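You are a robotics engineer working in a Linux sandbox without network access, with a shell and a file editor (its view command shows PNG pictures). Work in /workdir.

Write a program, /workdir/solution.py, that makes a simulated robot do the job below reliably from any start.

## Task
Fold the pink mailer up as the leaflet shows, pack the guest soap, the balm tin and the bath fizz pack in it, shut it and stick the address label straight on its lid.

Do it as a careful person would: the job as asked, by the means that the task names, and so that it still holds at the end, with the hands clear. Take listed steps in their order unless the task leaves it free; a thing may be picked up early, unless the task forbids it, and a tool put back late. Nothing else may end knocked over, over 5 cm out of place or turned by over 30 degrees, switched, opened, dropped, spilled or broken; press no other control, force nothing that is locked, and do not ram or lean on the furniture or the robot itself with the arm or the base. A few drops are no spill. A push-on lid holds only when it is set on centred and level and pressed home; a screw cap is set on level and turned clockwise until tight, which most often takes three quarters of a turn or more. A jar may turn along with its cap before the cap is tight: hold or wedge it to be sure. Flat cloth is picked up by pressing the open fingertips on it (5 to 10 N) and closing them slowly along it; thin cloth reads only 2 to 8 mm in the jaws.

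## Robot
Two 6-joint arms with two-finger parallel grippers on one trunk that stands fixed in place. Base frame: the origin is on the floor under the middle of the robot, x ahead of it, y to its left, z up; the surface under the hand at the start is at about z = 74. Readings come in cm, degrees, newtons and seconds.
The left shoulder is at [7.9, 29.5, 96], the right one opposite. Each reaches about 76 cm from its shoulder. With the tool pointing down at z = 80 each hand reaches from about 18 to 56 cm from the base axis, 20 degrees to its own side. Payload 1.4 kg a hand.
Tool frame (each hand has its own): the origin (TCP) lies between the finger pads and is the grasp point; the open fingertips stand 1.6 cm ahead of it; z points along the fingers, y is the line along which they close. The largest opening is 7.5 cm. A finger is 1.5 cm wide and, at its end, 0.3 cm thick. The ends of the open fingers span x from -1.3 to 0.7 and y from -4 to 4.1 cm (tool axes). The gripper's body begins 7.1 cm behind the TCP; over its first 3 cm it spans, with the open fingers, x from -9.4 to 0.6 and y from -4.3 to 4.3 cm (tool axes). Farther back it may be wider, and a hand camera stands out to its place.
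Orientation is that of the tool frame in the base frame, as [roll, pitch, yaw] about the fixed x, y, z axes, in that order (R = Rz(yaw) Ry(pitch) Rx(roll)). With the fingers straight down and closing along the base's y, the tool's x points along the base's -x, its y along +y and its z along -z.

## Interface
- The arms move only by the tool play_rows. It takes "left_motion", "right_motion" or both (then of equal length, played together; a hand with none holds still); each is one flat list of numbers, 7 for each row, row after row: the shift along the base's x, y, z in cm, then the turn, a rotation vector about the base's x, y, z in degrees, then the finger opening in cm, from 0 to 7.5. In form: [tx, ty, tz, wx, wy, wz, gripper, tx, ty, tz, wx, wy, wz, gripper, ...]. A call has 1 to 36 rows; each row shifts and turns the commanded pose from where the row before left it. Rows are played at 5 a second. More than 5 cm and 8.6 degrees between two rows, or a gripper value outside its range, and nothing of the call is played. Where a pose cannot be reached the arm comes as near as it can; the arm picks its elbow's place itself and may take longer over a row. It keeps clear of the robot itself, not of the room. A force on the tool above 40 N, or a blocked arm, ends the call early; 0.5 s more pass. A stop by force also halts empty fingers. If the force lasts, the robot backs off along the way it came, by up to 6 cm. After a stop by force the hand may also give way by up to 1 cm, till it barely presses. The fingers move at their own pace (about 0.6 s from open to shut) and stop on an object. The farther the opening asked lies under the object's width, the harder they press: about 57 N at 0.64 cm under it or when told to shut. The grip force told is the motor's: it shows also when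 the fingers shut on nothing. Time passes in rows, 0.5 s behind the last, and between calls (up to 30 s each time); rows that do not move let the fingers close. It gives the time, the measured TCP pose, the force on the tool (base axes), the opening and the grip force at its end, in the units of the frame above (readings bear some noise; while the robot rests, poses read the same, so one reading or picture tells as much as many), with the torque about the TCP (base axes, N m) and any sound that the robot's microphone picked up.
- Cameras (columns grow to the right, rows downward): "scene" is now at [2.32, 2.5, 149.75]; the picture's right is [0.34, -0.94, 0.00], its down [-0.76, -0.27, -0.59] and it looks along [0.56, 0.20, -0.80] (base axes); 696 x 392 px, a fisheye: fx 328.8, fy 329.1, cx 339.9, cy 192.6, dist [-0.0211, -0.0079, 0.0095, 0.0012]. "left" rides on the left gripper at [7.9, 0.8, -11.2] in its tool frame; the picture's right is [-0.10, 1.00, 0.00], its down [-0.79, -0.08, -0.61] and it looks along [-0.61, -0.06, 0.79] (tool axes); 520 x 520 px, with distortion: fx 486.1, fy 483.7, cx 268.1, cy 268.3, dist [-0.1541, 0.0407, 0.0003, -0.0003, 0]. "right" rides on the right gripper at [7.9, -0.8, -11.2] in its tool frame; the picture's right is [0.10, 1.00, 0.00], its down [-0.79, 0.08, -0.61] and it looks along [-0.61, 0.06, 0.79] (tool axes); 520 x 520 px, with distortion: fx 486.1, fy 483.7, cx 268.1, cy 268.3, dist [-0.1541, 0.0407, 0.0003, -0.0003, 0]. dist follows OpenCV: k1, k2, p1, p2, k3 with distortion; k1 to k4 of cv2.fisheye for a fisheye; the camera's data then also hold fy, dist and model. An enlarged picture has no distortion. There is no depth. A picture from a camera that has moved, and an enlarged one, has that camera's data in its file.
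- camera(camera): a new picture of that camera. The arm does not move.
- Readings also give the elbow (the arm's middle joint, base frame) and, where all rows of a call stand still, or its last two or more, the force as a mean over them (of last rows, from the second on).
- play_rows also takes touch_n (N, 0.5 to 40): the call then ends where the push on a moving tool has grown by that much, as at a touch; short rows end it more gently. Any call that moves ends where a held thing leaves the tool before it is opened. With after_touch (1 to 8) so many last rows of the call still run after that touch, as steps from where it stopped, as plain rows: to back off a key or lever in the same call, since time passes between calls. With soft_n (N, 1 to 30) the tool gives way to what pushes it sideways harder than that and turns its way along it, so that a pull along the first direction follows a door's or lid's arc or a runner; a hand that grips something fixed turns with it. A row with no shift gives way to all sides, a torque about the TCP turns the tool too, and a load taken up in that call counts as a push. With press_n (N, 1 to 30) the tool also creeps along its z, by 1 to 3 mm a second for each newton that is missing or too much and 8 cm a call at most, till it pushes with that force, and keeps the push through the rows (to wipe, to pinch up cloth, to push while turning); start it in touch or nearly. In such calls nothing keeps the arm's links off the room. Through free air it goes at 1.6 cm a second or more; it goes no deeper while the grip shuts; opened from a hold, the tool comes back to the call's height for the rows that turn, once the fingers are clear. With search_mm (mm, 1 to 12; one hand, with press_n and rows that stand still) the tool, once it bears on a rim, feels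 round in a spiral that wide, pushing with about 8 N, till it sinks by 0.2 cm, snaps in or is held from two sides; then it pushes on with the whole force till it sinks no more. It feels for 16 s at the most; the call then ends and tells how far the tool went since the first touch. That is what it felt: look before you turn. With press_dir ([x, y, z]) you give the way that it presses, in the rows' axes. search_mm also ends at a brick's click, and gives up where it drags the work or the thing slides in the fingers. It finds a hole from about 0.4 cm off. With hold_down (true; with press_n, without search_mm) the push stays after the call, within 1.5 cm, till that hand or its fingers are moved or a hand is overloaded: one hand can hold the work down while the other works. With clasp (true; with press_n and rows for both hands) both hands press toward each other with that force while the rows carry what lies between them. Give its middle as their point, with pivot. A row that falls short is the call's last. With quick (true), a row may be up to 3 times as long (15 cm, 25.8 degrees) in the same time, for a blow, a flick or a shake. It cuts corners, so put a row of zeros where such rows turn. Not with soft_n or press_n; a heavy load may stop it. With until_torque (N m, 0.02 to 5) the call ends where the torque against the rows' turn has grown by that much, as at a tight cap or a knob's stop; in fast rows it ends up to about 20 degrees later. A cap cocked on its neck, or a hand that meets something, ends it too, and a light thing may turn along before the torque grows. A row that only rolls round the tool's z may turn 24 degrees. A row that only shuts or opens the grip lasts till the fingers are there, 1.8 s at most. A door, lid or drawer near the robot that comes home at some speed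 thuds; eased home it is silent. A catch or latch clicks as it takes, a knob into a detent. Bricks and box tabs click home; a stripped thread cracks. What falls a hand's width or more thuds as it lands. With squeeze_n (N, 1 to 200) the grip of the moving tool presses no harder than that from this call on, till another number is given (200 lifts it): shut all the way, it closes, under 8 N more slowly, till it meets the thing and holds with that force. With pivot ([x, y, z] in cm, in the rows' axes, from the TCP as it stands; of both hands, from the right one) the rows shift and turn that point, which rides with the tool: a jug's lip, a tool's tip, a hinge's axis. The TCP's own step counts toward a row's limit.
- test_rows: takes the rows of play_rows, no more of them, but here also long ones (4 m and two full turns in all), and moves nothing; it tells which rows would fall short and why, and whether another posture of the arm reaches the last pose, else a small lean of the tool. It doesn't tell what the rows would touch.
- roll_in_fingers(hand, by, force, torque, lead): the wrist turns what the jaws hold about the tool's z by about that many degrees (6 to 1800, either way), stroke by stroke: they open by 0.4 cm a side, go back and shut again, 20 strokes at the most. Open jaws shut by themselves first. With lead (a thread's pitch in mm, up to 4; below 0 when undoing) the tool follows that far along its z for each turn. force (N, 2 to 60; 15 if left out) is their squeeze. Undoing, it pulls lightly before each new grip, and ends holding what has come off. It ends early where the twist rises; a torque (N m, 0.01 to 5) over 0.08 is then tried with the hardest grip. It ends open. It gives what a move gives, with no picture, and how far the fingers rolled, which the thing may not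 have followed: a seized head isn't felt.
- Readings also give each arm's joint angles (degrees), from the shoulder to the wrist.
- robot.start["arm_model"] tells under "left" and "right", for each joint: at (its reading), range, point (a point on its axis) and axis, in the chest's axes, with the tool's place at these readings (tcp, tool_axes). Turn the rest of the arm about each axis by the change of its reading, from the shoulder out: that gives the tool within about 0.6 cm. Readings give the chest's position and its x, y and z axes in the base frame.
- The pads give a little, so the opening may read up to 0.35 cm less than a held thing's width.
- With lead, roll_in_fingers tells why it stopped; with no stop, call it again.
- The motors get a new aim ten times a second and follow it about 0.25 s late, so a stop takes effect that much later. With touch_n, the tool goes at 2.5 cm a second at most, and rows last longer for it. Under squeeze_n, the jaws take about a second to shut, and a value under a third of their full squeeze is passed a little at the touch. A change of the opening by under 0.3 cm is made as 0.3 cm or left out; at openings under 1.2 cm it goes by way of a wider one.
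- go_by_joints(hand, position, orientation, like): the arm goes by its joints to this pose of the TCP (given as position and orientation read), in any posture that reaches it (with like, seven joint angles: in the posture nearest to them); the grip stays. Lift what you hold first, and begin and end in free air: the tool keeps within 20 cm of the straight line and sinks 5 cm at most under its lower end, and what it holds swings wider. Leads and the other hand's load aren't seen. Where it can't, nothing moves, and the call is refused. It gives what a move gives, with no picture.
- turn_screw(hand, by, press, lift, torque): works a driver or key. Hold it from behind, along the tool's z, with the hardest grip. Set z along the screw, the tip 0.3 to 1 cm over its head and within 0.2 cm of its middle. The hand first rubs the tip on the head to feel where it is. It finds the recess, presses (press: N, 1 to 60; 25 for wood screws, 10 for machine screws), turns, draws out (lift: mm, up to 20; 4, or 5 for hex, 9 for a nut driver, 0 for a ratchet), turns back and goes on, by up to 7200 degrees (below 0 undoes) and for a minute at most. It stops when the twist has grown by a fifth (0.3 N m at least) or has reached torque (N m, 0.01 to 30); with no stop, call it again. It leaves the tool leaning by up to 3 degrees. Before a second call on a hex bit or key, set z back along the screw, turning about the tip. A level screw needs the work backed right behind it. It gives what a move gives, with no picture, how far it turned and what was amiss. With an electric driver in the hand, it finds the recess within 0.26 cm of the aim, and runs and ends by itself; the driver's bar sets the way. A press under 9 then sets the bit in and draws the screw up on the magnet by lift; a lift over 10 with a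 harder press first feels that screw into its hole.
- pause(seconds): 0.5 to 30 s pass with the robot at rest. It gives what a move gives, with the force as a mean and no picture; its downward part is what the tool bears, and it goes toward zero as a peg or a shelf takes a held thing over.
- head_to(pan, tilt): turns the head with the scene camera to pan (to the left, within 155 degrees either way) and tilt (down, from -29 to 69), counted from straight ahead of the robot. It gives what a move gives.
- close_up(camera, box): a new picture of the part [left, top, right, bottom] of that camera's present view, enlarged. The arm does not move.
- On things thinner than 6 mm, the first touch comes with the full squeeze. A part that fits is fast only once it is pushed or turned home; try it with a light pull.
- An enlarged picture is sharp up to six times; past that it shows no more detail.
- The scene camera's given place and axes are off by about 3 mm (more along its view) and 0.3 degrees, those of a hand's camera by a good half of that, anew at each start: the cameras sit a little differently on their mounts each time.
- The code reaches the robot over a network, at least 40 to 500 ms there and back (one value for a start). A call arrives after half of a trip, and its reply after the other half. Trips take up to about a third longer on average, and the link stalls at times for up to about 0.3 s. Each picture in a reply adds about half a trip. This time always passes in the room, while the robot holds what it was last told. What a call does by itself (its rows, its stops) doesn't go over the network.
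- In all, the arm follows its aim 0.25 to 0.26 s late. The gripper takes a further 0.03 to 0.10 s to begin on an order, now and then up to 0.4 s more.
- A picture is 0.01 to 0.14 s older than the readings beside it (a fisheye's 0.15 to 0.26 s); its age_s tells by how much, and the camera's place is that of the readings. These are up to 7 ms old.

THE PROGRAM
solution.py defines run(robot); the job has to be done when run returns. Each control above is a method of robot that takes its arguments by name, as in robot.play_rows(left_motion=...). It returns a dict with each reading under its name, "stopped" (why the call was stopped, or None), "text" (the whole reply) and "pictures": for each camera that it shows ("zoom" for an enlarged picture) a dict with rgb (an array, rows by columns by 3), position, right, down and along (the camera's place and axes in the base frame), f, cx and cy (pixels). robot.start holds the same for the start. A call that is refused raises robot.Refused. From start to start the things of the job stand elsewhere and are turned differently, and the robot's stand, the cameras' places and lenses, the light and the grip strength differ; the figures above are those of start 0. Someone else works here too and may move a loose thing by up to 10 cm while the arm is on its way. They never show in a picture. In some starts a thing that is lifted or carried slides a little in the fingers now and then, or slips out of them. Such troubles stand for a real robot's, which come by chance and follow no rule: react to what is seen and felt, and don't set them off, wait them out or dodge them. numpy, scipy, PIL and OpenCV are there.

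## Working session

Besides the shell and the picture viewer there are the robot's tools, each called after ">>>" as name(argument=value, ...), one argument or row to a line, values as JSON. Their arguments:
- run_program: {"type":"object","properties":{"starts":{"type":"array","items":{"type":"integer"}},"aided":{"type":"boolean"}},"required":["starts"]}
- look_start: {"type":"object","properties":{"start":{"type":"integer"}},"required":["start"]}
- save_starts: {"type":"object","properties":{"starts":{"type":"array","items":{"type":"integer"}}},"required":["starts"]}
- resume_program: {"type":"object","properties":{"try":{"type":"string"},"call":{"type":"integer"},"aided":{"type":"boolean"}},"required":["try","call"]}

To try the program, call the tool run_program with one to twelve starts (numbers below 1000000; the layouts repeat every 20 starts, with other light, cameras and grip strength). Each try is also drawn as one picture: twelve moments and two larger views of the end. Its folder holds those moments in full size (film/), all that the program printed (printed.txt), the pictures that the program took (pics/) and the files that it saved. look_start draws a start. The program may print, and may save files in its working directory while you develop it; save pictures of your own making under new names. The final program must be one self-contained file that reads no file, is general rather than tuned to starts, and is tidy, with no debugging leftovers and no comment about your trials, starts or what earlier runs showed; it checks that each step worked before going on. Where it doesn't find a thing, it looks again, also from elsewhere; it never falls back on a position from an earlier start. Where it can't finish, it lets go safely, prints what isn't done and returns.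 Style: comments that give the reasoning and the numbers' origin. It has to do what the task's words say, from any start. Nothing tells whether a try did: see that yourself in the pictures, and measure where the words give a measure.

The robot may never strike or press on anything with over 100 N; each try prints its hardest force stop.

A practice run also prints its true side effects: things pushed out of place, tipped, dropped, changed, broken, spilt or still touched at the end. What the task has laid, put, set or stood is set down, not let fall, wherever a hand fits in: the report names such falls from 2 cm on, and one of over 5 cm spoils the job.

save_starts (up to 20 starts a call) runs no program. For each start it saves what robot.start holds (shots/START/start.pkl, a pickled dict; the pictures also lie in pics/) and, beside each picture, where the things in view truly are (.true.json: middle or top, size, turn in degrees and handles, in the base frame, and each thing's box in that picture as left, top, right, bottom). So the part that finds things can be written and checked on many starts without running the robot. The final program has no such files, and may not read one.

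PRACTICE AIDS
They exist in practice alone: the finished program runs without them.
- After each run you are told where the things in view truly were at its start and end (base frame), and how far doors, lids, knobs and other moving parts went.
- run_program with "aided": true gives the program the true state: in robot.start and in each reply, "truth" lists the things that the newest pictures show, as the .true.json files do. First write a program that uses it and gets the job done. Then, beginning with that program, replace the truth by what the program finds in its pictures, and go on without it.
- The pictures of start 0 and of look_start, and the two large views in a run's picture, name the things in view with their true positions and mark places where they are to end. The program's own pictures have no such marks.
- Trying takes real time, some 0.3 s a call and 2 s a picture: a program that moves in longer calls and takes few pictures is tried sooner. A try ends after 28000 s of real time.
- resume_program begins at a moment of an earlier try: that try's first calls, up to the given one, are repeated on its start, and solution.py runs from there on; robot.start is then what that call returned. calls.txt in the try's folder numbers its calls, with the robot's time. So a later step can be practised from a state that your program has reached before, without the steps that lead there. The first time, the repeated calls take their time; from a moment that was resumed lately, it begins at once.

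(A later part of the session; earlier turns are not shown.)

```bash
cd /workdir; wc -l dev/*; cat S P Q D build.sh final.sh
```

```text
   141 dev/a_kin.py
    97 dev/b_model.py
    58 dev/b_shape.py
   287 dev/c_see.py
   381 dev/d_move.py
   106 dev/d_watch.py
   623 dev/e_job.py
    33 dev/exp.py
   381 dev/f_plan.py
    18 dev/g_run.py
    17 dev/kin0.py
    20 dev/lib.py
   199 dev/old_exp.txt
  1177 dev/probe.pkl
    48 dev/t1.py
     9 dev/t10.py
    26 dev/t2.py
    16 dev/t3.py
    30 dev/t4.py
    11 dev/t5.py
     6 dev/t6.py
    15 dev/t7.py
    19 dev/t8.py
    17 dev/t9.py
    35 dev/x1.py
   128 dev/z_dev.py
  3898 total
#!/usr/bin/env python3
# S run-prefix : events of a batch; angles at the ends of stages
import sys,re,glob
for d in sorted(glob.glob(f'/workdir/runs/{sys.argv[1]}*')):
    old={}; new={}; out=['#### '+d.split('/')[-1]]
    for l in open(d+'/log.txt'):
        l=l.strip()
        if re.match(r'\d+ @',l): new={k:int(v) for k,v in re.findall(r'(\w+)[=~](-?\d+)',l)}; n=l.split()[0]
        elif re.match(r'\d+ [lr]\[|(left|right) True|nominal|best|confirm|== x_|.*heard: click, click',l): pass
        elif l.startswith('=='):
            out.append(f"<{l.split()[1]} {l.split()[4]} "+' '.join(f'{k}{v}' for k,v in new.items() if abs(v-old.get(k,0))>4 and k[-1] not in 'oit')+'>'); old=new
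        else: out.append('\n  '+re.sub(r'[~^]{4,} ?|np.int64| \(the readings.*','',l)[:170]+'\n')
    print(' '.join(out).replace('\n \n','\n').replace(' >','>'))
#!/bin/bash
# P run from to [cols width step] : log lines of calls from..to; montage of the pictures among them
cd /workdir; d=runs/$1; python3 - "$@" <<'F'
import sys,re,json,subprocess
d='runs/'+sys.argv[1]; a,b=int(sys.argv[2]),int(sys.argv[3]); old={}
for l in open(d+'/log.txt'):
    m=re.match(r'\s*(?:!! |SEE |confirm )?(\d+) ',l)
    new={k:int(v) for k,v in re.findall(r' (\w+)[=~](-?\d+)',l)}
    if m and a<=int(m[1])<=b:
        l=re.sub(r' (\w+)[=~](-?\d+)',lambda x:x[0] if abs(int(x[2])-old.get(x[1],0))>1 else '',l.rstrip()); print(re.sub(r' r\[[-0-9 ]+\]','',l)[:220])
    if new: old=new
fs=[d+'/pics/'+j[1] for j in map(json.loads,open(d+'/truths.jsonl')) if a<=j[0]<=b]
if len(sys.argv)>4: subprocess.run(['python3','mont.py','pics/m.png',sys.argv[4],sys.argv[5],*[f.replace('.json','.png') for f in fs[::int((sys.argv[6:] or [1])[0])]]])
F
#!/bin/bash
# Q run pattern before after : log slice around the first match
cd /workdir; n=$(grep -n "$2" runs/$1/log.txt | sed -n "${5:-1}p" | cut -d: -f1); c=$(head -$n runs/$1/log.txt | grep -oE '^[0-9]+ ' | tail -1); echo "--- $1 $c $(head -$n runs/$1/log.txt | grep -oE ' (B|F)[=~][0-9]+' | tail -2 | tr -d '\n')"; ./P $1 $((c-$3)) $((c+$4)) | sed -E 's/ box\[[^]]*\] -?[0-9]+\/0//' | cut -c1-170
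#!/bin/bash
# D "stages" starts... : planner choices
cd /workdir; export OMP_NUM_THREADS=1; st="$1"; shift
echo "$@" | tr ' ' '\n' | xargs -P2 -I{} sh -c "python3 dry.py '$st' {} 2>&1 | grep -E 'best|route|FAILED|Error|could not' | tr -d \"\\n'\" | sed -E 's/np.int64//g; s/([0-9]\\.[0-9])[0-9]+/\\1/g; s/ +/ /g; s/^/{}:/; s/$/\n/'"
#!/bin/bash
# build.sh "stage stage ..." [run/ck_x.pkl]
cd /workdir
cat dev/[a-z]_*.py dev/exp.py > solution.py
echo "STAGES='$1'.replace('ALL','back_ears front walls pack_all wings lid label').split(); RESUME='$2'" >> solution.py
python3 -c "import solution" && [ -n "$2" ] && python3 -c "import pickle;print('resume at call',pickle.load(open('runs/$2','rb'))['ncall'])"
true
#!/bin/bash
# final.sh : the clean, self-contained program
cd /workdir; cat dev/[a-y]_*.py | grep -v '#dev$' > solution.py; python3 -c "import solution"; python3 -m pyflakes solution.py 2>/dev/null; wc -l solution.py
```

```bash
cd /workdir && cat dev/f_plan.py
```

```text
# ---- The plan --------------------------------------------------------------------------------------------------------------------------------------


def near_hand(place):
    return "left" if place[1, 3] > -1 else "right"


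class Job(Steps):
    """Chooses where and with which hand each step is done, and checks it. The sites asked for are where the steps have the most reach; the angles
    asked for lie some degrees under those at which well-bent creases rest."""

    def best(self, options, trial):
        """The option, of (cost, option) pairs, with which a trial has reach and room at the least cost."""
        least, chosen = np.inf, None
        for cost, option in sorted(options, key=lambda pair: pair[0]):
            if cost >= least:
                break
            rehearsal = Rehearsal(self, least - cost)
            try:
                trial(rehearsal, option)
                least, chosen = cost + rehearsal.trouble, option
                shown = rehearsal.lacks  #dev
                if cost in (0, .5) and least > cost + .5: print('   nominal', self.stage, round(cost, 1), {k: round(float(v), 1) for k, v in shown.items() if v > 0})  #dev
            except NoRoom:
                pass
        if chosen is None:
            raise Failed("there is no way to reach it")
        if least > .9: print('   best', self.stage, round(least, 1), [(*c[:2, 3].round(1).tolist(), round(yaw_of(c))) if np.shape(c) == (4, 4) else c[:, 2].round(1).tolist() if np.shape(c) == (3, 3) else c for c in chosen], {k: round(float(v), 1) for k, v in shown.items() if v > 0})  #dev
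        return chosen

    def site(self, x, y, work, hands=(None,)):
        """The place nearest to (x, y), and the hand, that suit work(job, place, hand). The present place is preferred."""
        def trial(job, option):
            job.park(*HANDS)
            work(job, *option)

        def cost(place):
            far = np.linalg.norm((place[0, 3] - x, (place[1, 3] - y) / 1.5, yaw_of(place) / 2)) / 4
            return far * far / 2 if place is self.box else far + 0.5

        places = [level(x + dx, y + dy, self.table, turn) for dx in range(-8, 7, 2) for dy in range(-12, 13, 2) for turn in (0, -10, 10)]
        return self.best([(cost(place), (place, hand)) for place in places + [self.box] for hand in hands], trial)

    def attempt(self, what, step, *arguments, loose=(), hands=HANDS):
        """Try a step. After a mishap the hands go away and the loose panels are measured anew."""
        try:
            step(*arguments)
        except Failed as why:
            print(f"Mishap while trying to {what}: {why}.")
            self.back_off(hands)
            self.look(*loose)

    def until(self, done, what, *step, tries=4, **how):
        """Repeat a step till it is seen to be done."""
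        for _ in range(tries):
            if done():
                return
            self.attempt(what, *step, **how)
        if not done():
            raise Failed("could not " + what)

    def back_off(self, hands):
        """Put back what is carried and take both hands away, the one that holds the mailer down last."""
        left = self.arm["left"]
        if len(left.carried) and left.width > 1:
            self.go("left", STEADY, raised(left.now, max(0, self.table + 9 - left.now[2, 3])), CARRY, raised(self.taken, 5), SLOW, self.taken)
        left.carried = ()
        for hand in 2 * sorted(hands, key=lambda hand: hand == self.holder):
            try:
                self.withdraw(hand)
            except Failed as why:
                print(f"The {hand} hand was held up on its way back: {why}.")

    def give_up(self):
        """Lay a label that is still held back on its feeder, and take the hands away."""
        if self.label_held:
            T = self.places[LABEL] @ pitched(*self.label_held[:2])
            self.go("right", CARRY, raised(T, 8), SLOW, raised(T, 0.3), 3, 3, pose(p=-4 * self.places[LABEL][:3, 0]) @ raised(T, 1))
        self.back_off(HANDS)

    def withdraw(self, hand):
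        """Inside the mailer the fingers open only a little, so as not to spread its walls."""
        arm = self.arm[hand]
        height = apply(arm.now, TIP)[2] - self.table
        if height < 20:
            if hand == self.holder and height < 6 and self.angles["back"] > 70 > max(self.angles["left outer"], self.angles["right outer"]):
                self.lower_back(hand)
            self.leave(hand, 0 if arm.width < 0.1 else OPEN if height > 8 else min(OPEN, arm.width + 2))
        self.park(hand)

    def folded(self, panel, least):
        return lambda: self.angles[panel] > least

    def prepare(self):
        for _ in range(3):
            try:
                if self.calibrate():
                    return self.survey()
            except Failed as why:
                print(f"Mishap while looking around: {why}.")
        raise Failed("could not make out the things on the table")

    def clutter_within(self, length, width):
        """Points (u, v) on the near edge of the clutter that lie so near the mailer's middle."""
        edges = [apply(inv(self.box), body[:2].mean(0))[:2] for name, body in self.things.items() if name.startswith("clutter")]
        return [(u, v) for u, v in edges if abs(u) < length and abs(v) < width]

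    def uncovered(self):
        """Whether tuck and wings are free."""
        return not self.clutter_within(25.5, 7) + self.clutter_within(19, 11)

    def uncover(self):
        """What lies on the blank's far end rides along with it. So the blank is drawn up by the overlap, and the thing is pushed back to where it lay."""
        self.slide(self.box @ pose(p=(min(self.clutter_within(30, 13))[0] - 34) * X))
        self.find_clutter()
        if not self.clutter_within(32, 9):
            return
        u, v = np.transpose(self.clutter_within(36, 13))
        options = [(abs(heading) / 40 + abs(roll) / 40, (u.min(), v[u < u.min() + 6].mean(), hand, aim(heading, 42 + abs(roll) / 6, roll)))
                   for hand in HANDS for heading in (-20, 0, 20) for roll in range(-60, 61, 20)]
        self.shove(*self.best(options, lambda job, option: job.shove(*option)))
        self.find_clutter()

    def slide(self, place):
        """Drag the flat blank to a place, by whichever spots on it the hands reach best."""
        def stride():
            spots = {(0, 14.5): 0, (3, 9): 0.5, (-3, 9): 0.5, (15, 6): 1}
            options = [(spots[a] + spots[b] + abs(heading - 115) / 60, ((a, (b[0], -b[1])), heading)) for a in spots for b in spots for heading in (70, 95, 115, 140)]
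            self.drag(place, *self.best(options, lambda job, option: job.drag(place, *option)))

        self.until(lambda: apart(self.box, place) < 1.8, "lay the mailer out", stride, tries=7)

    def lay_out(self):
        def work(job, place, hand):
            job.box = place
            for hand in HANDS:
                job.fold_back_ear(hand)
            job.stroke(near_hand(place), level(36, place[1, 3], job.table, 0))

        self.slide(self.site(32, 0, work)[0])

    def back_ear(self, hand):
        self.lay_out()
        self.fold_back_ear(hand)

    def back_ears(self):
        self.until(self.uncovered, "pull the mailer free", self.uncover, tries=3)
        for hand in HANDS:
            self.until(self.folded(hand + " back ear", 78), f"fold the {hand} back ear", self.back_ear, hand, loose=[hand + " back ear"])

    def carry_for(self, work, hands):
        """Carry the mailer by a back ear to where work(job, hand) has room, which also raises the back wall. Gives that hand."""
        def there(job, place, hand):
            job.box, job.angles["back"] = place, 36
            work(job, hand)
            job.stroke(near_hand(place), pose(p=4 * X) @ place, stay=True)

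        for play in (1.5, 1.5, 2, 3, 4):
            place, hand = self.site(38, 0, there, hands)
            if apart(self.box, place) < play and self.angles["back"] > 29:
                self.park(hand)
                return hand
            self.stroke(near_hand(place), place)
        raise Failed("the back wall does not rise")

    def front_wall(self):
        def work(job, hand):
            job.fold_front(hand)
            for hand in HANDS:
                job.fold_front_ear(hand)
            job.stand_front("left")

        self.fold_front(self.carry_for(work, ("right", "left")))

    def front_ear(self, hand):
        self.fold_front_ear(self.carry_for(Job.fold_front_ear, (hand,)))

    def upright_front(self):
        def nudge():
            self.stand_front(*self.best([(0, [hand]) for hand in HANDS], lambda job, option: job.stand_front(*option)))

        self.until(self.folded("front", 82), "stand the front wall up", nudge, loose=["front"])

    def front(self):
        self.until(self.folded("front", 81), "raise the front wall", self.front_wall, loose=["back", "front"])
        for hand in ("right", "left"):
            self.until(self.folded(hand + " front ear", 75), f"fold the {hand} front ear", self.front_ear, hand, loose=["front", hand + " front ear"])
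        # Folding the ears strains the front wall outward, so it is to be stood up in any case.
        self.angles["front"] = min(self.angles["front"], 80)

    def walls(self):
        for count in (1, 2):
            loose = ["back", "front"] * (count == 1) + [panel for hand in HANDS if hand not in self.rolled for panel in side_panels(hand)]
            self.until(lambda: len(self.rolled) >= count, "roll the side walls", self.side, loose=loose, tries=3)

    def side(self):
        """For the first side the other hand holds the back wall upright by its ear; for the second the first side is the handle."""
        def roll(job, hand):
            job.until(lambda: hand in job.rolled, f"roll the {hand} wall", job.roll_side, hand, loose=side_panels(hand) + ("front",), hands=[hand], tries=3)

        def work(job, place, holder):
            hand = OTHER[holder]
            if job.rolled:
                job.hold_wall(holder)
            else:
                job.stroke(holder, place, stay=True)
            job.shift(holder, place, 2.5)
            roll(job, hand)
            if holder not in job.rolled:
                job.hold_wall(hand)
                job.leave(holder, 2)
                roll(job, holder)

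        if not self.rolled:
            self.upright_front()
        work(self, *self.site(41, 0, work, self.rolled or [hand for hand in HANDS if self.angles[hand + " outer"] < 25]))

    def set_for_packing(self):
        def work(job, place, hand):
            job.box = place
            for name, size in GIFTS.items():
                job.go("left", size[1], job.gift_grip(name, place @ pose(p=(*BERTHS[name][:2], CARD))))

        self.park(OTHER[self.holder])
        self.shift(self.holder, self.site(42, -4, work)[0])
        self.leave(self.holder)
        self.park(*HANDS)
        self.look()

    def pack(self, name):
        self.find(name)
        if self.packed(name):
            return
        turns = range(0, 360, 30 if name == TIN else 180)
        gift = self.places[name]
        options = [(abs(roll) / 8 + abs(lean) / 8 + abs(ik("left", self.gift_grip(name, gift, turn))[0][5]) / 200, (turn, roll, lean))
                   for turn in turns for roll in range(-18, 19, 3) for lean in (0, -8, 8, -16)]
        self.take_gift(name, self.best(options, lambda job, attitude: job.take_gift(name, attitude)))
        self.lay_gift(name)
        self.park("left")
        self.look()
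        self.find(name)

    def packed(self, name):
        """Whether a gift's middle is inside the walls."""
        return within(self.box, self.places[name], 4.5, 6)

    def pack_all(self):
        self.attempt("set the box out for packing", self.set_for_packing)
        for name in GIFTS:
            self.until(lambda: self.packed(name), f"pack the {name}", self.pack, name, tries=5)
            self.things.pop(name, None)

    def wing(self, hand):
        """The site for the second wing also has to suit the lid, as the box can no longer be carried then."""
        holder, grip = OTHER[hand], (-1.5, 4.4, 44)

        def work(job, place, _):
            job.box = place
            job.hold_wall(holder, *grip)
            job.fold_wing(hand)
            if hand == "right":
                job.park(*HANDS)
                job.shut()
            else:
                job.park("right")
                job.hold_wall("left", *grip)

        self.hold_wall(holder, *grip)
        self.shift(holder, self.site(44, -3, work)[0])
        self.until(self.folded(hand + " wing", 79), f"fold the {hand} wing", self.fold_wing, hand, loose=[hand + " wing"], hands=[hand])
        self.leave(holder)
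        self.park(*HANDS)
        self.look()

    def wings(self):
        for hand in HANDS:
            self.until(self.folded(hand + " wing", 79), f"fold the {hand} wing", self.wing, hand, loose=[hand + " wing"], tries=3)

    def shut(self):
        if self.angles["lid"] > 62:
            self.press_lid()
        else:
            self.fold_tuck()
            self.close()

    def lid(self):
        self.until(self.is_shut, "shut the lid", self.shut, loose=["lid", "tuck"])

    def move_label(self):
        def work(job, option):
            grip, first, second, yaw = option
            job.until(lambda: yaw_of(job.box) > yaw - 6, "turn the box", lambda: job.swivel(yaw - yaw_of(job.box)))
            job.take_label(grip, first)
            job.label_held = grip, first, second
            job.stick_label(grip, second)

        if self.label_held:
            return self.stick_label(*self.label_held[::2])
        self.expect(not within(self.box, self.find(LABEL), 9, 12), "the label has come down askew")
        options = [(abs(turn - 20) / 60 + abs(first - 33) / 12 + abs(second - 33) / 12, (label_grip(side, side * turn), first, second, -90))
                   for side in (1, -1) for turn in range(-90, 31, 10) for first in (25, 33, 41, 47) for second in (33, 41, 49)]
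        # A feeder close to the trunk leaves room only for a steep hand, for which the box has to be turned.
        options += [(3, (label_grip(-1, -45), 72, 33, yaw)) for yaw in (30, 20)]
        work(self, self.best(options, work))

    def labelled(self):
        self.look()
        return self.seen_at("scene", LABEL, self.box @ LABEL_SPOT) is not None

    def label(self):
        self.until(self.labelled, "stick the label on", self.move_label, tries=3)
        off = inv(self.box @ LABEL_SPOT) @ self.confirm("scene", LABEL, self.box @ LABEL_SPOT)
        self.expect(abs(yaw_of(off)) < 8 and abs(off[0, 3]) < 1.5, "the label does not sit straight on the lid")


class NoRoom(Exception):
    pass


class Rehearsal(Job):
    """Goes through steps in thought, and sums how many cm of room they lack. It gives up beyond a bound."""

    def __init__(self, job, bound):
        self.__dict__.update(job.__dict__, arm={hand: copy.copy(arm) for hand, arm in job.arm.items()}, angles=dict(job.angles), things=dict(job.things), places=dict(job.places))
        self.bound, self.lacks, self.trouble = bound, {}, 0

    def lack(self, what, amount):
        if amount > 0: what += ':' + next(f.name for f in __import__('traceback').extract_stack()[::-1][2:] if f.name not in ('go', 'approach', 'follow', 'land', 'let_go')) if DEBUG else ''  #dev
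        self.lacks[what] = max(self.lacks.get(what, 0), amount)
        self.trouble = sum(self.lacks.values())
        if self.trouble >= self.bound:
            raise NoRoom

    def rooted(self, body):
        """What rests on the table is continued far down, so that an overlap of flat things is measured sideways."""
        return np.r_[body, body[body[:, 2] < self.table + 1] - 30 * Z]

    def move(self, paths, **options):
        """Wanted are 5 degrees to the joints' stops, 1.8 cm to the trunk, 1.5 cm between the hands and 1 cm to other things."""
        card = list(panel_bodies(self.box, self.angles).values())
        things, mailer, trunk = Fences(map(self.rooted, self.things.values())), Fences(card), Fences(TRUNK)
        for name, gap in zip(self.things, things.gaps(map(self.rooted, card)).min(0)):
            self.lack(name.split()[0], max(1 - gap, 1 - 3 * gap))
        for hand, path in paths.items():
            arm, other = self.arm[hand], Fences(self.arm[OTHER[hand]].aimed_parts[4:])
            for item in path:
                for goal in item if isinstance(item, tuple) else [item]:
                    if isinstance(goal, Push):
                        arm.push = goal.force
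                    elif np.isscalar(goal):
                        arm.grip = arm.width = goal
                    elif not isinstance(goal, Pace):
                        arm.q, margin = ik(hand, goal)
                        self.lack("reach", np.inf if margin < 1 else (5 - margin) / 2)
                parts, aimed = arm_parts(hand, arm.q, arm.grip), arm.aimed_parts
                for name, gap in zip(("trunk", "shoulder", "shoulder"), trunk.gaps(aimed).min(0)):
                    self.lack(name, 2 * (1.8 - gap))
                self.lack("hands", 1.5 - other.gaps(aimed[4:]).min())
                self.lack("mailer", -mailer.gaps(parts[7:]).min())
                self.lack("table", self.table + 0.7 - min(part[:, 2].min() for part in parts[6:]))
                for name, gap in zip(self.things, things.gaps(parts[2:]).min(0)):
                    self.lack(name.split()[0], 1 - gap)
            arm.q_read = arm.motors(arm.q)

    def expect(self, condition, complaint):
        pass

    def look(self, *loose, behind=()):
        return 0

    def find(self, name):
        return self.places[name]

    def seen_at(self, camera, name, expected):
        return expected

    def grasp(self, hand, what, thinnest, thickest, **how):
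        self.arm[hand].grip = self.arm[hand].width = thinnest
```

```bash
cd /workdir && sed -n 1,330p dev/e_job.py
```

```text
# ---- The steps -------------------------------------------------------------------------------------------------------------------------------------

# The middle of the pads in tool axes.
PAD = np.array([-0.5, 0, 0.3])
# The moment (N cm) that bends 1 cm of crease, from the force readings.
CREASE = 1.35
# For each gift: u and v of its place, which leaves room for the fingers and for the tuck behind the front wall; how far before its middle it is
# gripped; and the hand's lean, which keeps the fingers off the lid and the front wall.
BERTHS = {"guest soap": (2.6, -2.2, 0.9, 44), "bath fizz pack": (0.5, 3.6, 0.7, 34), TIN: (-1.7, -2.2, 0, 28)}
# As on the leaflet: the long side from front to back, 2 cm right of the lid's middle.
LABEL_SPOT = pose(p=(0, -1.9, 5.4))


def cosd(deg):
    return np.cos(np.radians(deg))


def sind(deg):
    return np.sin(np.radians(deg))


def jaws(camera, lean=0, roll=0):
    """Tool axes: from fingers straight down with the camera toward that heading, the hand leans to the camera's side
    (the pads keep their planes) and rolls to the left of it (one fingertip rises over the other)."""
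    return rot(Z, camera) @ rot(X, -roll) @ rot(Y, lean) @ np.diag([1., -1, -1])


def fingertip(R, toward, width):
    """The lowest corner of the fingertip that lies toward a direction, on its pad."""
    return np.array([-np.clip(4 * R[2, 0], -0.6, 0.6), np.sign(R[:, 1] @ toward) * width / 2, 1.6])


def side_panels(hand):
    return hand + " outer", hand + " top", hand + " inner"


def raised(T, by):
    return pose(p=by * Z) @ T


def label_grip(side, turn):
    """The tool's place on the flat label, turned from its length, with the camera to one side."""
    return tool((-3, 0, 0), rot(Z, turn) @ np.c_[side * Y, side * Z, X])


def pitched(grip, pitch):
    """The same grip with the label's end bent up."""
    return about((-3, 0, 0), Y, pitch) @ grip


class Steps(Watch):
    """The single steps. Their places follow from the panels' outlines, with about 1 cm of clearance for the arms' errors."""

    def expect(self, condition, complaint):
        if not condition:
            raise Failed(complaint)

    def at(self, p, R, point=TIP):
        """The TCP pose for a place and tool axes that are given in the mailer's frame."""
        return self.box @ tool(p, R, point)

    def land(self, hand, T, width, push):
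        """Set the fingertips down at T. The last 6 mm are made by the push alone, so that it comes out right wherever they touch."""
        rise = jacobian(hand, ik(hand, T)[0], TIP + push.force[3:])[2]
        hover = Push(0.006 / (rise @ np.radians(rise / STIFFNESS)) * Z, TIP + push.force[3:])
        self.approach(hand, (raised(T, 7), width))
        self.go(hand, BRISK, (raised(T, 0.7), hover), SLOW, T, width, Push(), push)

    def hold(self, hand, u, v, R, force, against=0):
        """Pin the base to the table with shut fingertips; 20 N keep it there while a crease is bent."""
        point, self.holder = fingertip(R, X, 0), hand
        self.land(hand, self.at((u, v, CARD), R, point), 0, Push(self.box[:3, :3] @ (-against, 0, -force), point))

    def grasp(self, hand, what, thinnest, thickest, rest=3, **how):
        self.go(hand, 0, rest=rest, **how)
        self.expect(thinnest <= self.arm[hand].width <= thickest, f"the {what} is not in the fingers")

    def let_go(self, hand, *path):
        """Take the push off where the hand really is, so that it does not flick the card, and leave."""
        now = self.arm[hand].now
        self.go(hand, (raised(now, 0.3), Push()), BRISK, raised(now, 2), *path)

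    def follow(self, hand, path, stride=1.5, limit=5.0):
        """Push along a path of (pose, opening, push). The wrist yields by about 1 cm for each newton, so the hand goes
        by strides from where it has really got to, and adds force while it lags. Gives the index that it has reached."""
        arm = self.arm[hand]
        spots = np.array([apply(T, push.point) for T, _, push in path])
        run = np.r_[0, np.cumsum(np.linalg.norm(np.diff(spots, axis=0), axis=1))]
        reached, aimed, extra, last = 0, 0, 0.0, len(path) - 1
        for _ in range(5 + int(1.6 * run[-1] / stride)):
            T, width, push = path[aimed]
            along = unit(push.force[:3])
            self.go(hand, (T, width, Push(push.force[:3] + extra * along, push.point)), speed=8, rest=0)
            tip = apply(arm.now, push.point)
            reached = np.linalg.norm(spots - tip, axis=1).argmin()
            lag = (spots[aimed] - tip) @ along
            if aimed == last and (lag < 0.4 or extra > 2):
                return last
            extra = np.clip((extra if lag > 0.2 else min(extra, extra / 2)) + lag, -0.8 * np.linalg.norm(push.force[:3]), limit)
            aimed = max(aimed, min(last, np.searchsorted(run, run[reached] + stride)))
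        return reached

    def drag(self, goal, spots, heading):
        """Both hands press on the flat blank and slide it toward goal. It clings to the table as much as to the fingertips,
        so it follows only 60% of their way; after 8 cm they would leave their panels."""
        starts = apply(self.box, [(*spot, CARD) for spot in spots])
        whole = np.linalg.norm(apply(goal @ inv(self.box), starts) - starts, axis=1).max()
        goal, paths = blend(self.box, goal, 1 / np.ceil(whole / 8)), {}
        for hand, start, end in zip(HANDS, starts, apply(goal @ inv(self.box), starts)):
            R, way = jaws(SIDE[hand] * heading, np.interp(start[0], (25, 55), (15, 40))), (end - start) / 0.6
            point = fingertip(R, X, 0)
            self.land(hand, tool(start - 0.2 * way, R, point), 2, Push(-7 * Z, point))
            start[2] = max(start[2], apply(self.arm[hand].now, point)[2])
            paths[hand] = [Pace(max(2, np.linalg.norm(way) / 2)), (tool(start - 0.2 * way, R, point), Push(3.3 * unit(way) - 7 * Z, point)),
                           tool(start + 0.8 * way, R, point)]
        self.move(paths, rest=2)
        self.box = goal
        self.move({hand: [(raised(arm.now, 0.3), Push()), BRISK, raised(arm.now, 7)] for hand, arm in self.arm.items()}, rest=0)
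        self.park(*HANDS)
        self.look()

    def shove(self, u, v, hand, R):
        """Push what lies on the blank from (u, v) on off its far end, with spread fingers so that it does not turn."""
        s, other, point = SIDE[hand], OTHER[hand], fingertip(R, -Z, 5) * (1, 0, 1)
        height = 0.7 + 2.5 * abs(R[2, 1])
        start, end = (self.at((along, v, height), R, point) for along in (u - 1, 38))
        self.hold(other, 0, -5 * s, jaws(-100 * s, 36), 20)
        self.go(hand, TRAVEL, (raised(start, 5), 5), STEADY, start, SLOW, (end, Push(self.box[:3, 0] - 0.5 * Z)), rest=2)
        self.go(hand, (raised(start, 2), Push()), rest=0)
        self.let_go(other, raised(self.arm[other].now, 7))
        self.park(*HANDS)
        self.look()

    def flick(self, hand, spot, out, R, turns):
        """Crease a flat flap: a fingertip on the table is drawn against the cut edge and takes it up by friction.
        turns gives the angles to reach; its last panel bears the spot."""
        point, panel = fingertip(R, out, 4.2), list(turns)[-1]

        def step(share):
            F = panel_poses({name: share * angle for name, angle in turns.items()})[panel]
            return self.at(apply(F, (*spot, -CARD / 2) - 0.2 * out), R, point), Push((self.box @ F)[:3, :3] @ (share * Z - 5 * out), point)

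        T, push = step(0)
        wide = fingertip(R, out, 6.6)
        self.land(hand, self.at((*spot, 0) + out, R, wide), 6.6, Push(-4.5 * Z, wide))
        self.go(hand, (T, 4.2, Push(push.force[:3] - 4.5 * Z, point)), 4.2, rest=0)
        self.go(hand, Pace(4), push, *map(step, np.linspace(0.12, 1, 8)), rest=2)
        self.go(hand, STEADY, (raised(step(0.85)[0], 1.5), Push()), rest=0)

    def sweep(self, hand, hinge, out, span, attitude, start, end):
        """Fold a raised flap right over: the outer finger's pad raises it by its edge, then the fingertip presses it down.
        For each angle of the flap, attitude gives the tool's axes, the opening and how far the fingertip reaches past the edge."""
        def spoke(angle):
            return out * cosd(angle) + Z * sind(angle)

        def step(angle):
            R, width, overlap = attitude(angle)
            point, length, slope = fingertip(R, out, width), 5.35, 90 - np.degrees(np.arcsin(abs(R[2, 1])))
            square = max(angle, min(80, slope + 10))
            tip = length * spoke(angle) - overlap * spoke(max(angle, slope)) + CARD * angle / 180 * Z
            lever = np.interp(angle, (slope - 10, slope + 10), (length, 3.75)) * cosd(square - angle)
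            return self.at(hinge + tip, R, point), width, Push(self.box[:3, :3] @ spoke(square + 90) * CREASE * span / lever, point)

        self.follow(hand, [step(angle) for angle in np.arange(start, end + 1, 2.0)])

    def fold_back_ear(self, hand):
        """Bend a back ear over to 170 degrees, from where it springs back to upright. It then serves as the mailer's handle."""
        s, other, ear = SIDE[hand], OTHER[hand], hand + " back ear"
        R = jaws(180, 4, -8 * s)
        point = fingertip(R, s * Y, 2.6)
        self.hold(other, 2.8, -7 * s, jaws(-90 * s, 36), 20)
        if self.angles[ear] < 20:
            self.flick(hand, (8, s * 13.8), s * Y, R, {ear: 70})
        self.go(hand, TRAVEL, (self.at((8, s * 14.7, 7.3), R, point), 2.6), STEADY, self.at((8, s * 14.7, 0.8), R, point), rest=0)
        self.sweep(hand, (8.0, s * 8.48, 0), s * Y, 4.85, lambda angle: (R, 2.6, np.interp(angle, (20, 45, 90), (1.3, 2.2, 1.6))), 22, 170)
        self.let_go(hand, raised(self.arm[hand].goal, 8))
        self.angles[ear] = 92
        self.let_go(other, self.at((1.5, -9 * s, 9), jaws(-100 * s, 25)))
        self.park(*HANDS)
        self.look(ear)

    def stroke(self, hand, place, stay=False):
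        """The hand takes its upright back ear, turns the back wall up with it as far as the hand can lean, and sets the mailer down at place. With
        stay it keeps holding the wall upright; else it eases the wall back to where the crease rests."""
        start, wall, ear, arm = self.box, self.angles["back"], hand + " back ear", self.arm[hand]

        def ear_pose(box, angle):
            return box @ panel_poses({"back": angle, ear: 90})[ear]

        def grasp(lean):
            return self.at(apply(ear_pose(np.eye(4), wall), (min(8.7, 7.4 + wall / 25), 12.4 * SIDE[hand], 0)), jaws(180, lean), PAD)

        def carried(angle, height, share=1):
            # While the wall is low, it reaches far back with lid and tuck (21 cm), so the mailer keeps short of its place.
            short = pose(p=21 * min(0, cosd(36) - cosd(angle)) * X) @ place
            return raised(ear_pose(blend(start, short, min(1, share)), angle) @ grip, height)

        def upright(angle, swing):
            return ear_pose(place @ about((5.65, 8.48 * SIDE[hand], 0), Z, swing * SIDE[hand]), angle) @ grip

        lean = max(-12, wall - 48) if stay else -12
        while ik(hand, grasp(lean))[1] < 5 and lean < 15:
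            lean += 2
        self.approach(hand, (raised(grasp(lean + 12), 4.5), 3.5))
        self.go(hand, STEADY, raised(grasp(lean + 8), 2), grasp(lean), rest=2)
        self.grasp(hand, ear, 0.1, 0.6)
        grip = inv(ear_pose(start, wall)) @ arm.now
        top = min(wall + 50 - lean, 86)
        self.go(hand, STEADY, *(carried(angle, 1.0, (angle - wall) / 40) for angle in np.linspace(wall + 5, top, 6)))
        if stay:
            self.box, self.angles["back"], self.holder = place, 87, hand
            # The swing takes up the ear's play and leaves the hand turned outward, clear of the other wrist.
            self.go(hand, STEADY, raised(upright(88, 7), 0.5), raised(upright(90, -5), 0.5), (upright(93, -5), Push(-12 * Z, PAD)), (upright(87, -5), Push(-8 * Z, PAD)))
        else:
            self.angles["back"] = rest = 0.54 * top - 9
            self.go(hand, STEADY, *(carried(angle, 0.5) for angle in np.linspace(top, rest, 4)))
            self.box = arm.goal @ inv(ear_pose(pose(p=0.5 * Z), rest) @ grip)
            self.go(hand, 3.5, raised(arm.goal, 3))
        self.look("back")

    def lower_back(self, hand):
        """Ease the back wall to its rest before its ear is let go: if it springs back, the lid's swing tips the mailer over."""
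        held = inv(self.box) @ self.arm[hand].now
        way = (self.box @ pose(p=-turn / 15 * X) @ about((5.65, 0, 0), Y, turn) @ held for turn in range(9, 46, 9))
        self.go(hand, (self.box @ held, Push()), STEADY, *(T for T in way if ik(hand, T)[1] > 2))
        self.box = self.box @ pose(p=-3 * X)
        self.angles["back"] = 42

    def fold_front(self, hand):
        """A press on the half-raised lid rocks the mailer, so that a finger gets under the front wall. The wall is bent till its ears meet the table,
        and is kept there for some seconds, as a crease sets with time."""
        s, other = SIDE[hand], OTHER[hand]
        leaning, hinge = jaws(-120 * s, 40, 15 * s), np.array([-5.65, 3.7 * s, 0])

        def attitude(angle):
            lean, roll, width, overlap = (np.interp(angle, (20, 50, 95, 135), marks) for marks in
                                          ((14, 14, 24, 34), (29, 29, 22, 22), (5, 5, 3.5, 2), (1.3, 2.2, 2.2, 1.6)))
            return jaws(87 * s, lean, roll * s), width, overlap

        def on_lid(change):
            lid = panel_poses({"back": self.angles["back"] + change})["lid"]
            return self.at(apply(lid, (14.5, -2 * s, CARD / 2)), leaning, fingertip(leaning, X, 0))

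        def under(u, z):
            R, width, _ = attitude(0)
            return self.at((u, hinge[1], z), R, fingertip(R, -X, width)), width

        way = self.at((-11, 15 * s, 9), jaws(90 * s, 25, 8 * s)), under(-11.5, 6), STEADY, under(-11.5, 3)
        if self.angles["front"] < 18:
            self.approach(other, (raised(on_lid(20), 5), 0))
            self.go(other, BRISK, on_lid(10), SLOW, on_lid(-13))
            self.go(hand, TRAVEL, *way, under(-9.4, 0.8))
            self.go(other, SLOW, on_lid(5), rest=0)
            self.hold(other, 2.2, -0.3 * s, leaning, 24, 2.5)
        else:
            self.hold(other, 2.2, -0.3 * s, leaning, 24, 2.5)
            self.go(hand, TRAVEL, *way, under(-11.5, 1.2))
        self.sweep(hand, hinge, -X, 17.2, attitude, max(22, self.angles["front"] - 15), 140)
        arm = self.arm[hand]
        for rest in (2, 2, 4, 18):
            self.go(hand, (arm.now, Push(self.box[:3, :3] @ (9, 0, -17), TIP + arm.push[3:])), rest=rest)
        self.let_go(hand, raised(self.arm[hand].goal, 7))
        self.angles.update({"front": 85, "left front ear": -14, "right front ear": -14})
        self.park(hand)
        self.let_go(other, raised(self.arm[other].now, 9))
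        self.park(other)
        self.look("front", "left front ear", "right front ear", "back")

    def fold_front_ear(self, hand):
        """Shut fingertips sweep the ear round its upright crease, almost flat against the wall. The push leaves the wall leaning out a little."""
        s, other = SIDE[hand], OTHER[hand]
        hinge, first, last = np.array([-5.65, s * 8.48, 1.8]), pose(jaws(110 * s, 32, -8 * s)), pose(jaws(100 * s, 45, -6 * s))

        def step(angle):
            spoke, across = np.array([sind(angle), s * cosd(angle), 0]), np.array([cosd(angle), -s * sind(angle), 0])
            R, radius = blend(first, last, np.clip(angle / 160, 0, 1))[:3, :3], np.interp(angle, (40, 110), (4.1, 3.4))
            force = np.interp(angle, (-25, 10), (0.1, 1)) * CREASE * 4.85 / radius
            return self.at(hinge + radius * spoke - 0.7 * across, R), 0, Push(self.box[:3, :3] @ across * force)

        self.hold(other, -3.6, -4.3 * s, jaws(-100 * s, 30, -2 * s), 22)
        ahead = self.at((-11.3, 12.4 * s, 1.8), first[:3, :3])
        self.go(hand, TRAVEL, (raised(ahead, 6), 0), STEADY, ahead, rest=0)
        self.follow(hand, [step(angle) for angle in np.arange(-25, 177, 3.0)], stride=2.5, limit=2)
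        self.angles.update({hand + " front ear": 92, "front": 76})
        self.go(hand, (step(165)[0], Push()), *(step(angle)[0] for angle in (140, 110, 70)), BRISK, raised(step(70)[0], 7))
        self.let_go(other, raised(self.arm[other].now, 9))
        self.park(*HANDS)
        self.look("front", hand + " front ear")

    def stand_front(self, hand):
        """Push the front wall upright: its ears have to stand inside the side walls' creases."""
        s, other = SIDE[hand], OTHER[hand]
        R = jaws(100 * s, 38)
        self.hold(other, -1, -3.5 * s, jaws(-100 * s, 32), 22)
        self.go(hand, TRAVEL, (self.at((-9.5, 6 * s, 9), R), 0), BRISK, self.at((-9.5, 4 * s, 4), R), STEADY,
                (self.at((-6, 4 * s, 4), R), Push(5 * self.box[:3, 0])), rest=4)
        self.go(hand, (self.at((-8.5, 4 * s, 4.3), R), Push()), BRISK, self.at((-8.5, 8 * s, 10), R), rest=0)
        self.angles["front"] = 87
        self.let_go(other, raised(self.arm[other].now, 9))
        self.park(*HANDS)
        self.look("front")

    def hold_wall(self, hand, u=-0.5, z=2.8, lean=39):
        """Hold the box by a rolled side wall (three layers of card) and press it on the table."""
        T = self.at((u, SIDE[hand] * 8.48, z), jaws(180, lean), PAD)
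        self.approach(hand, (raised(T, 6), 3.4))
        self.go(hand, BRISK, T)
        self.grasp(hand, "side wall", 0.5, 1.3)
        self.holder = hand
        self.go(hand, Push(-12 * Z, PAD))
        self.look()

    def leave(self, hand, width=4):
        """Take the push off, open the fingers and rise."""
        arm = self.arm[hand]
        self.go(hand, (arm.now, Push()), width, width, BRISK, reachable(hand, raised(arm.now, 6)), squeeze_n=200)

    def astride(self, hand, out, z, roll, width, inward=0, up=0):
        """The hand astride its side wall: the inner fingertip's place, the outward roll, the opening and the push."""
        s = SIDE[hand]
        R = jaws(180, 38, -s * roll)
        point = fingertip(R, -s * Y, width)
        return self.at((-0.1, s * out, z), R, point), width, Push(self.box[:3, :3] @ (0, -s * inward, up), point)

    def roll_over(self, hand):
        """The holder tilts the mailer so that a finger gets under the side's end. One sweep, up, inward over the ears and down, then bends its three
        creases. The marks are arguments of astride; the second set takes up a side that has sprung half open."""
        s, other, step = SIDE[hand], OTHER[hand], partial(self.astride, hand)
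```

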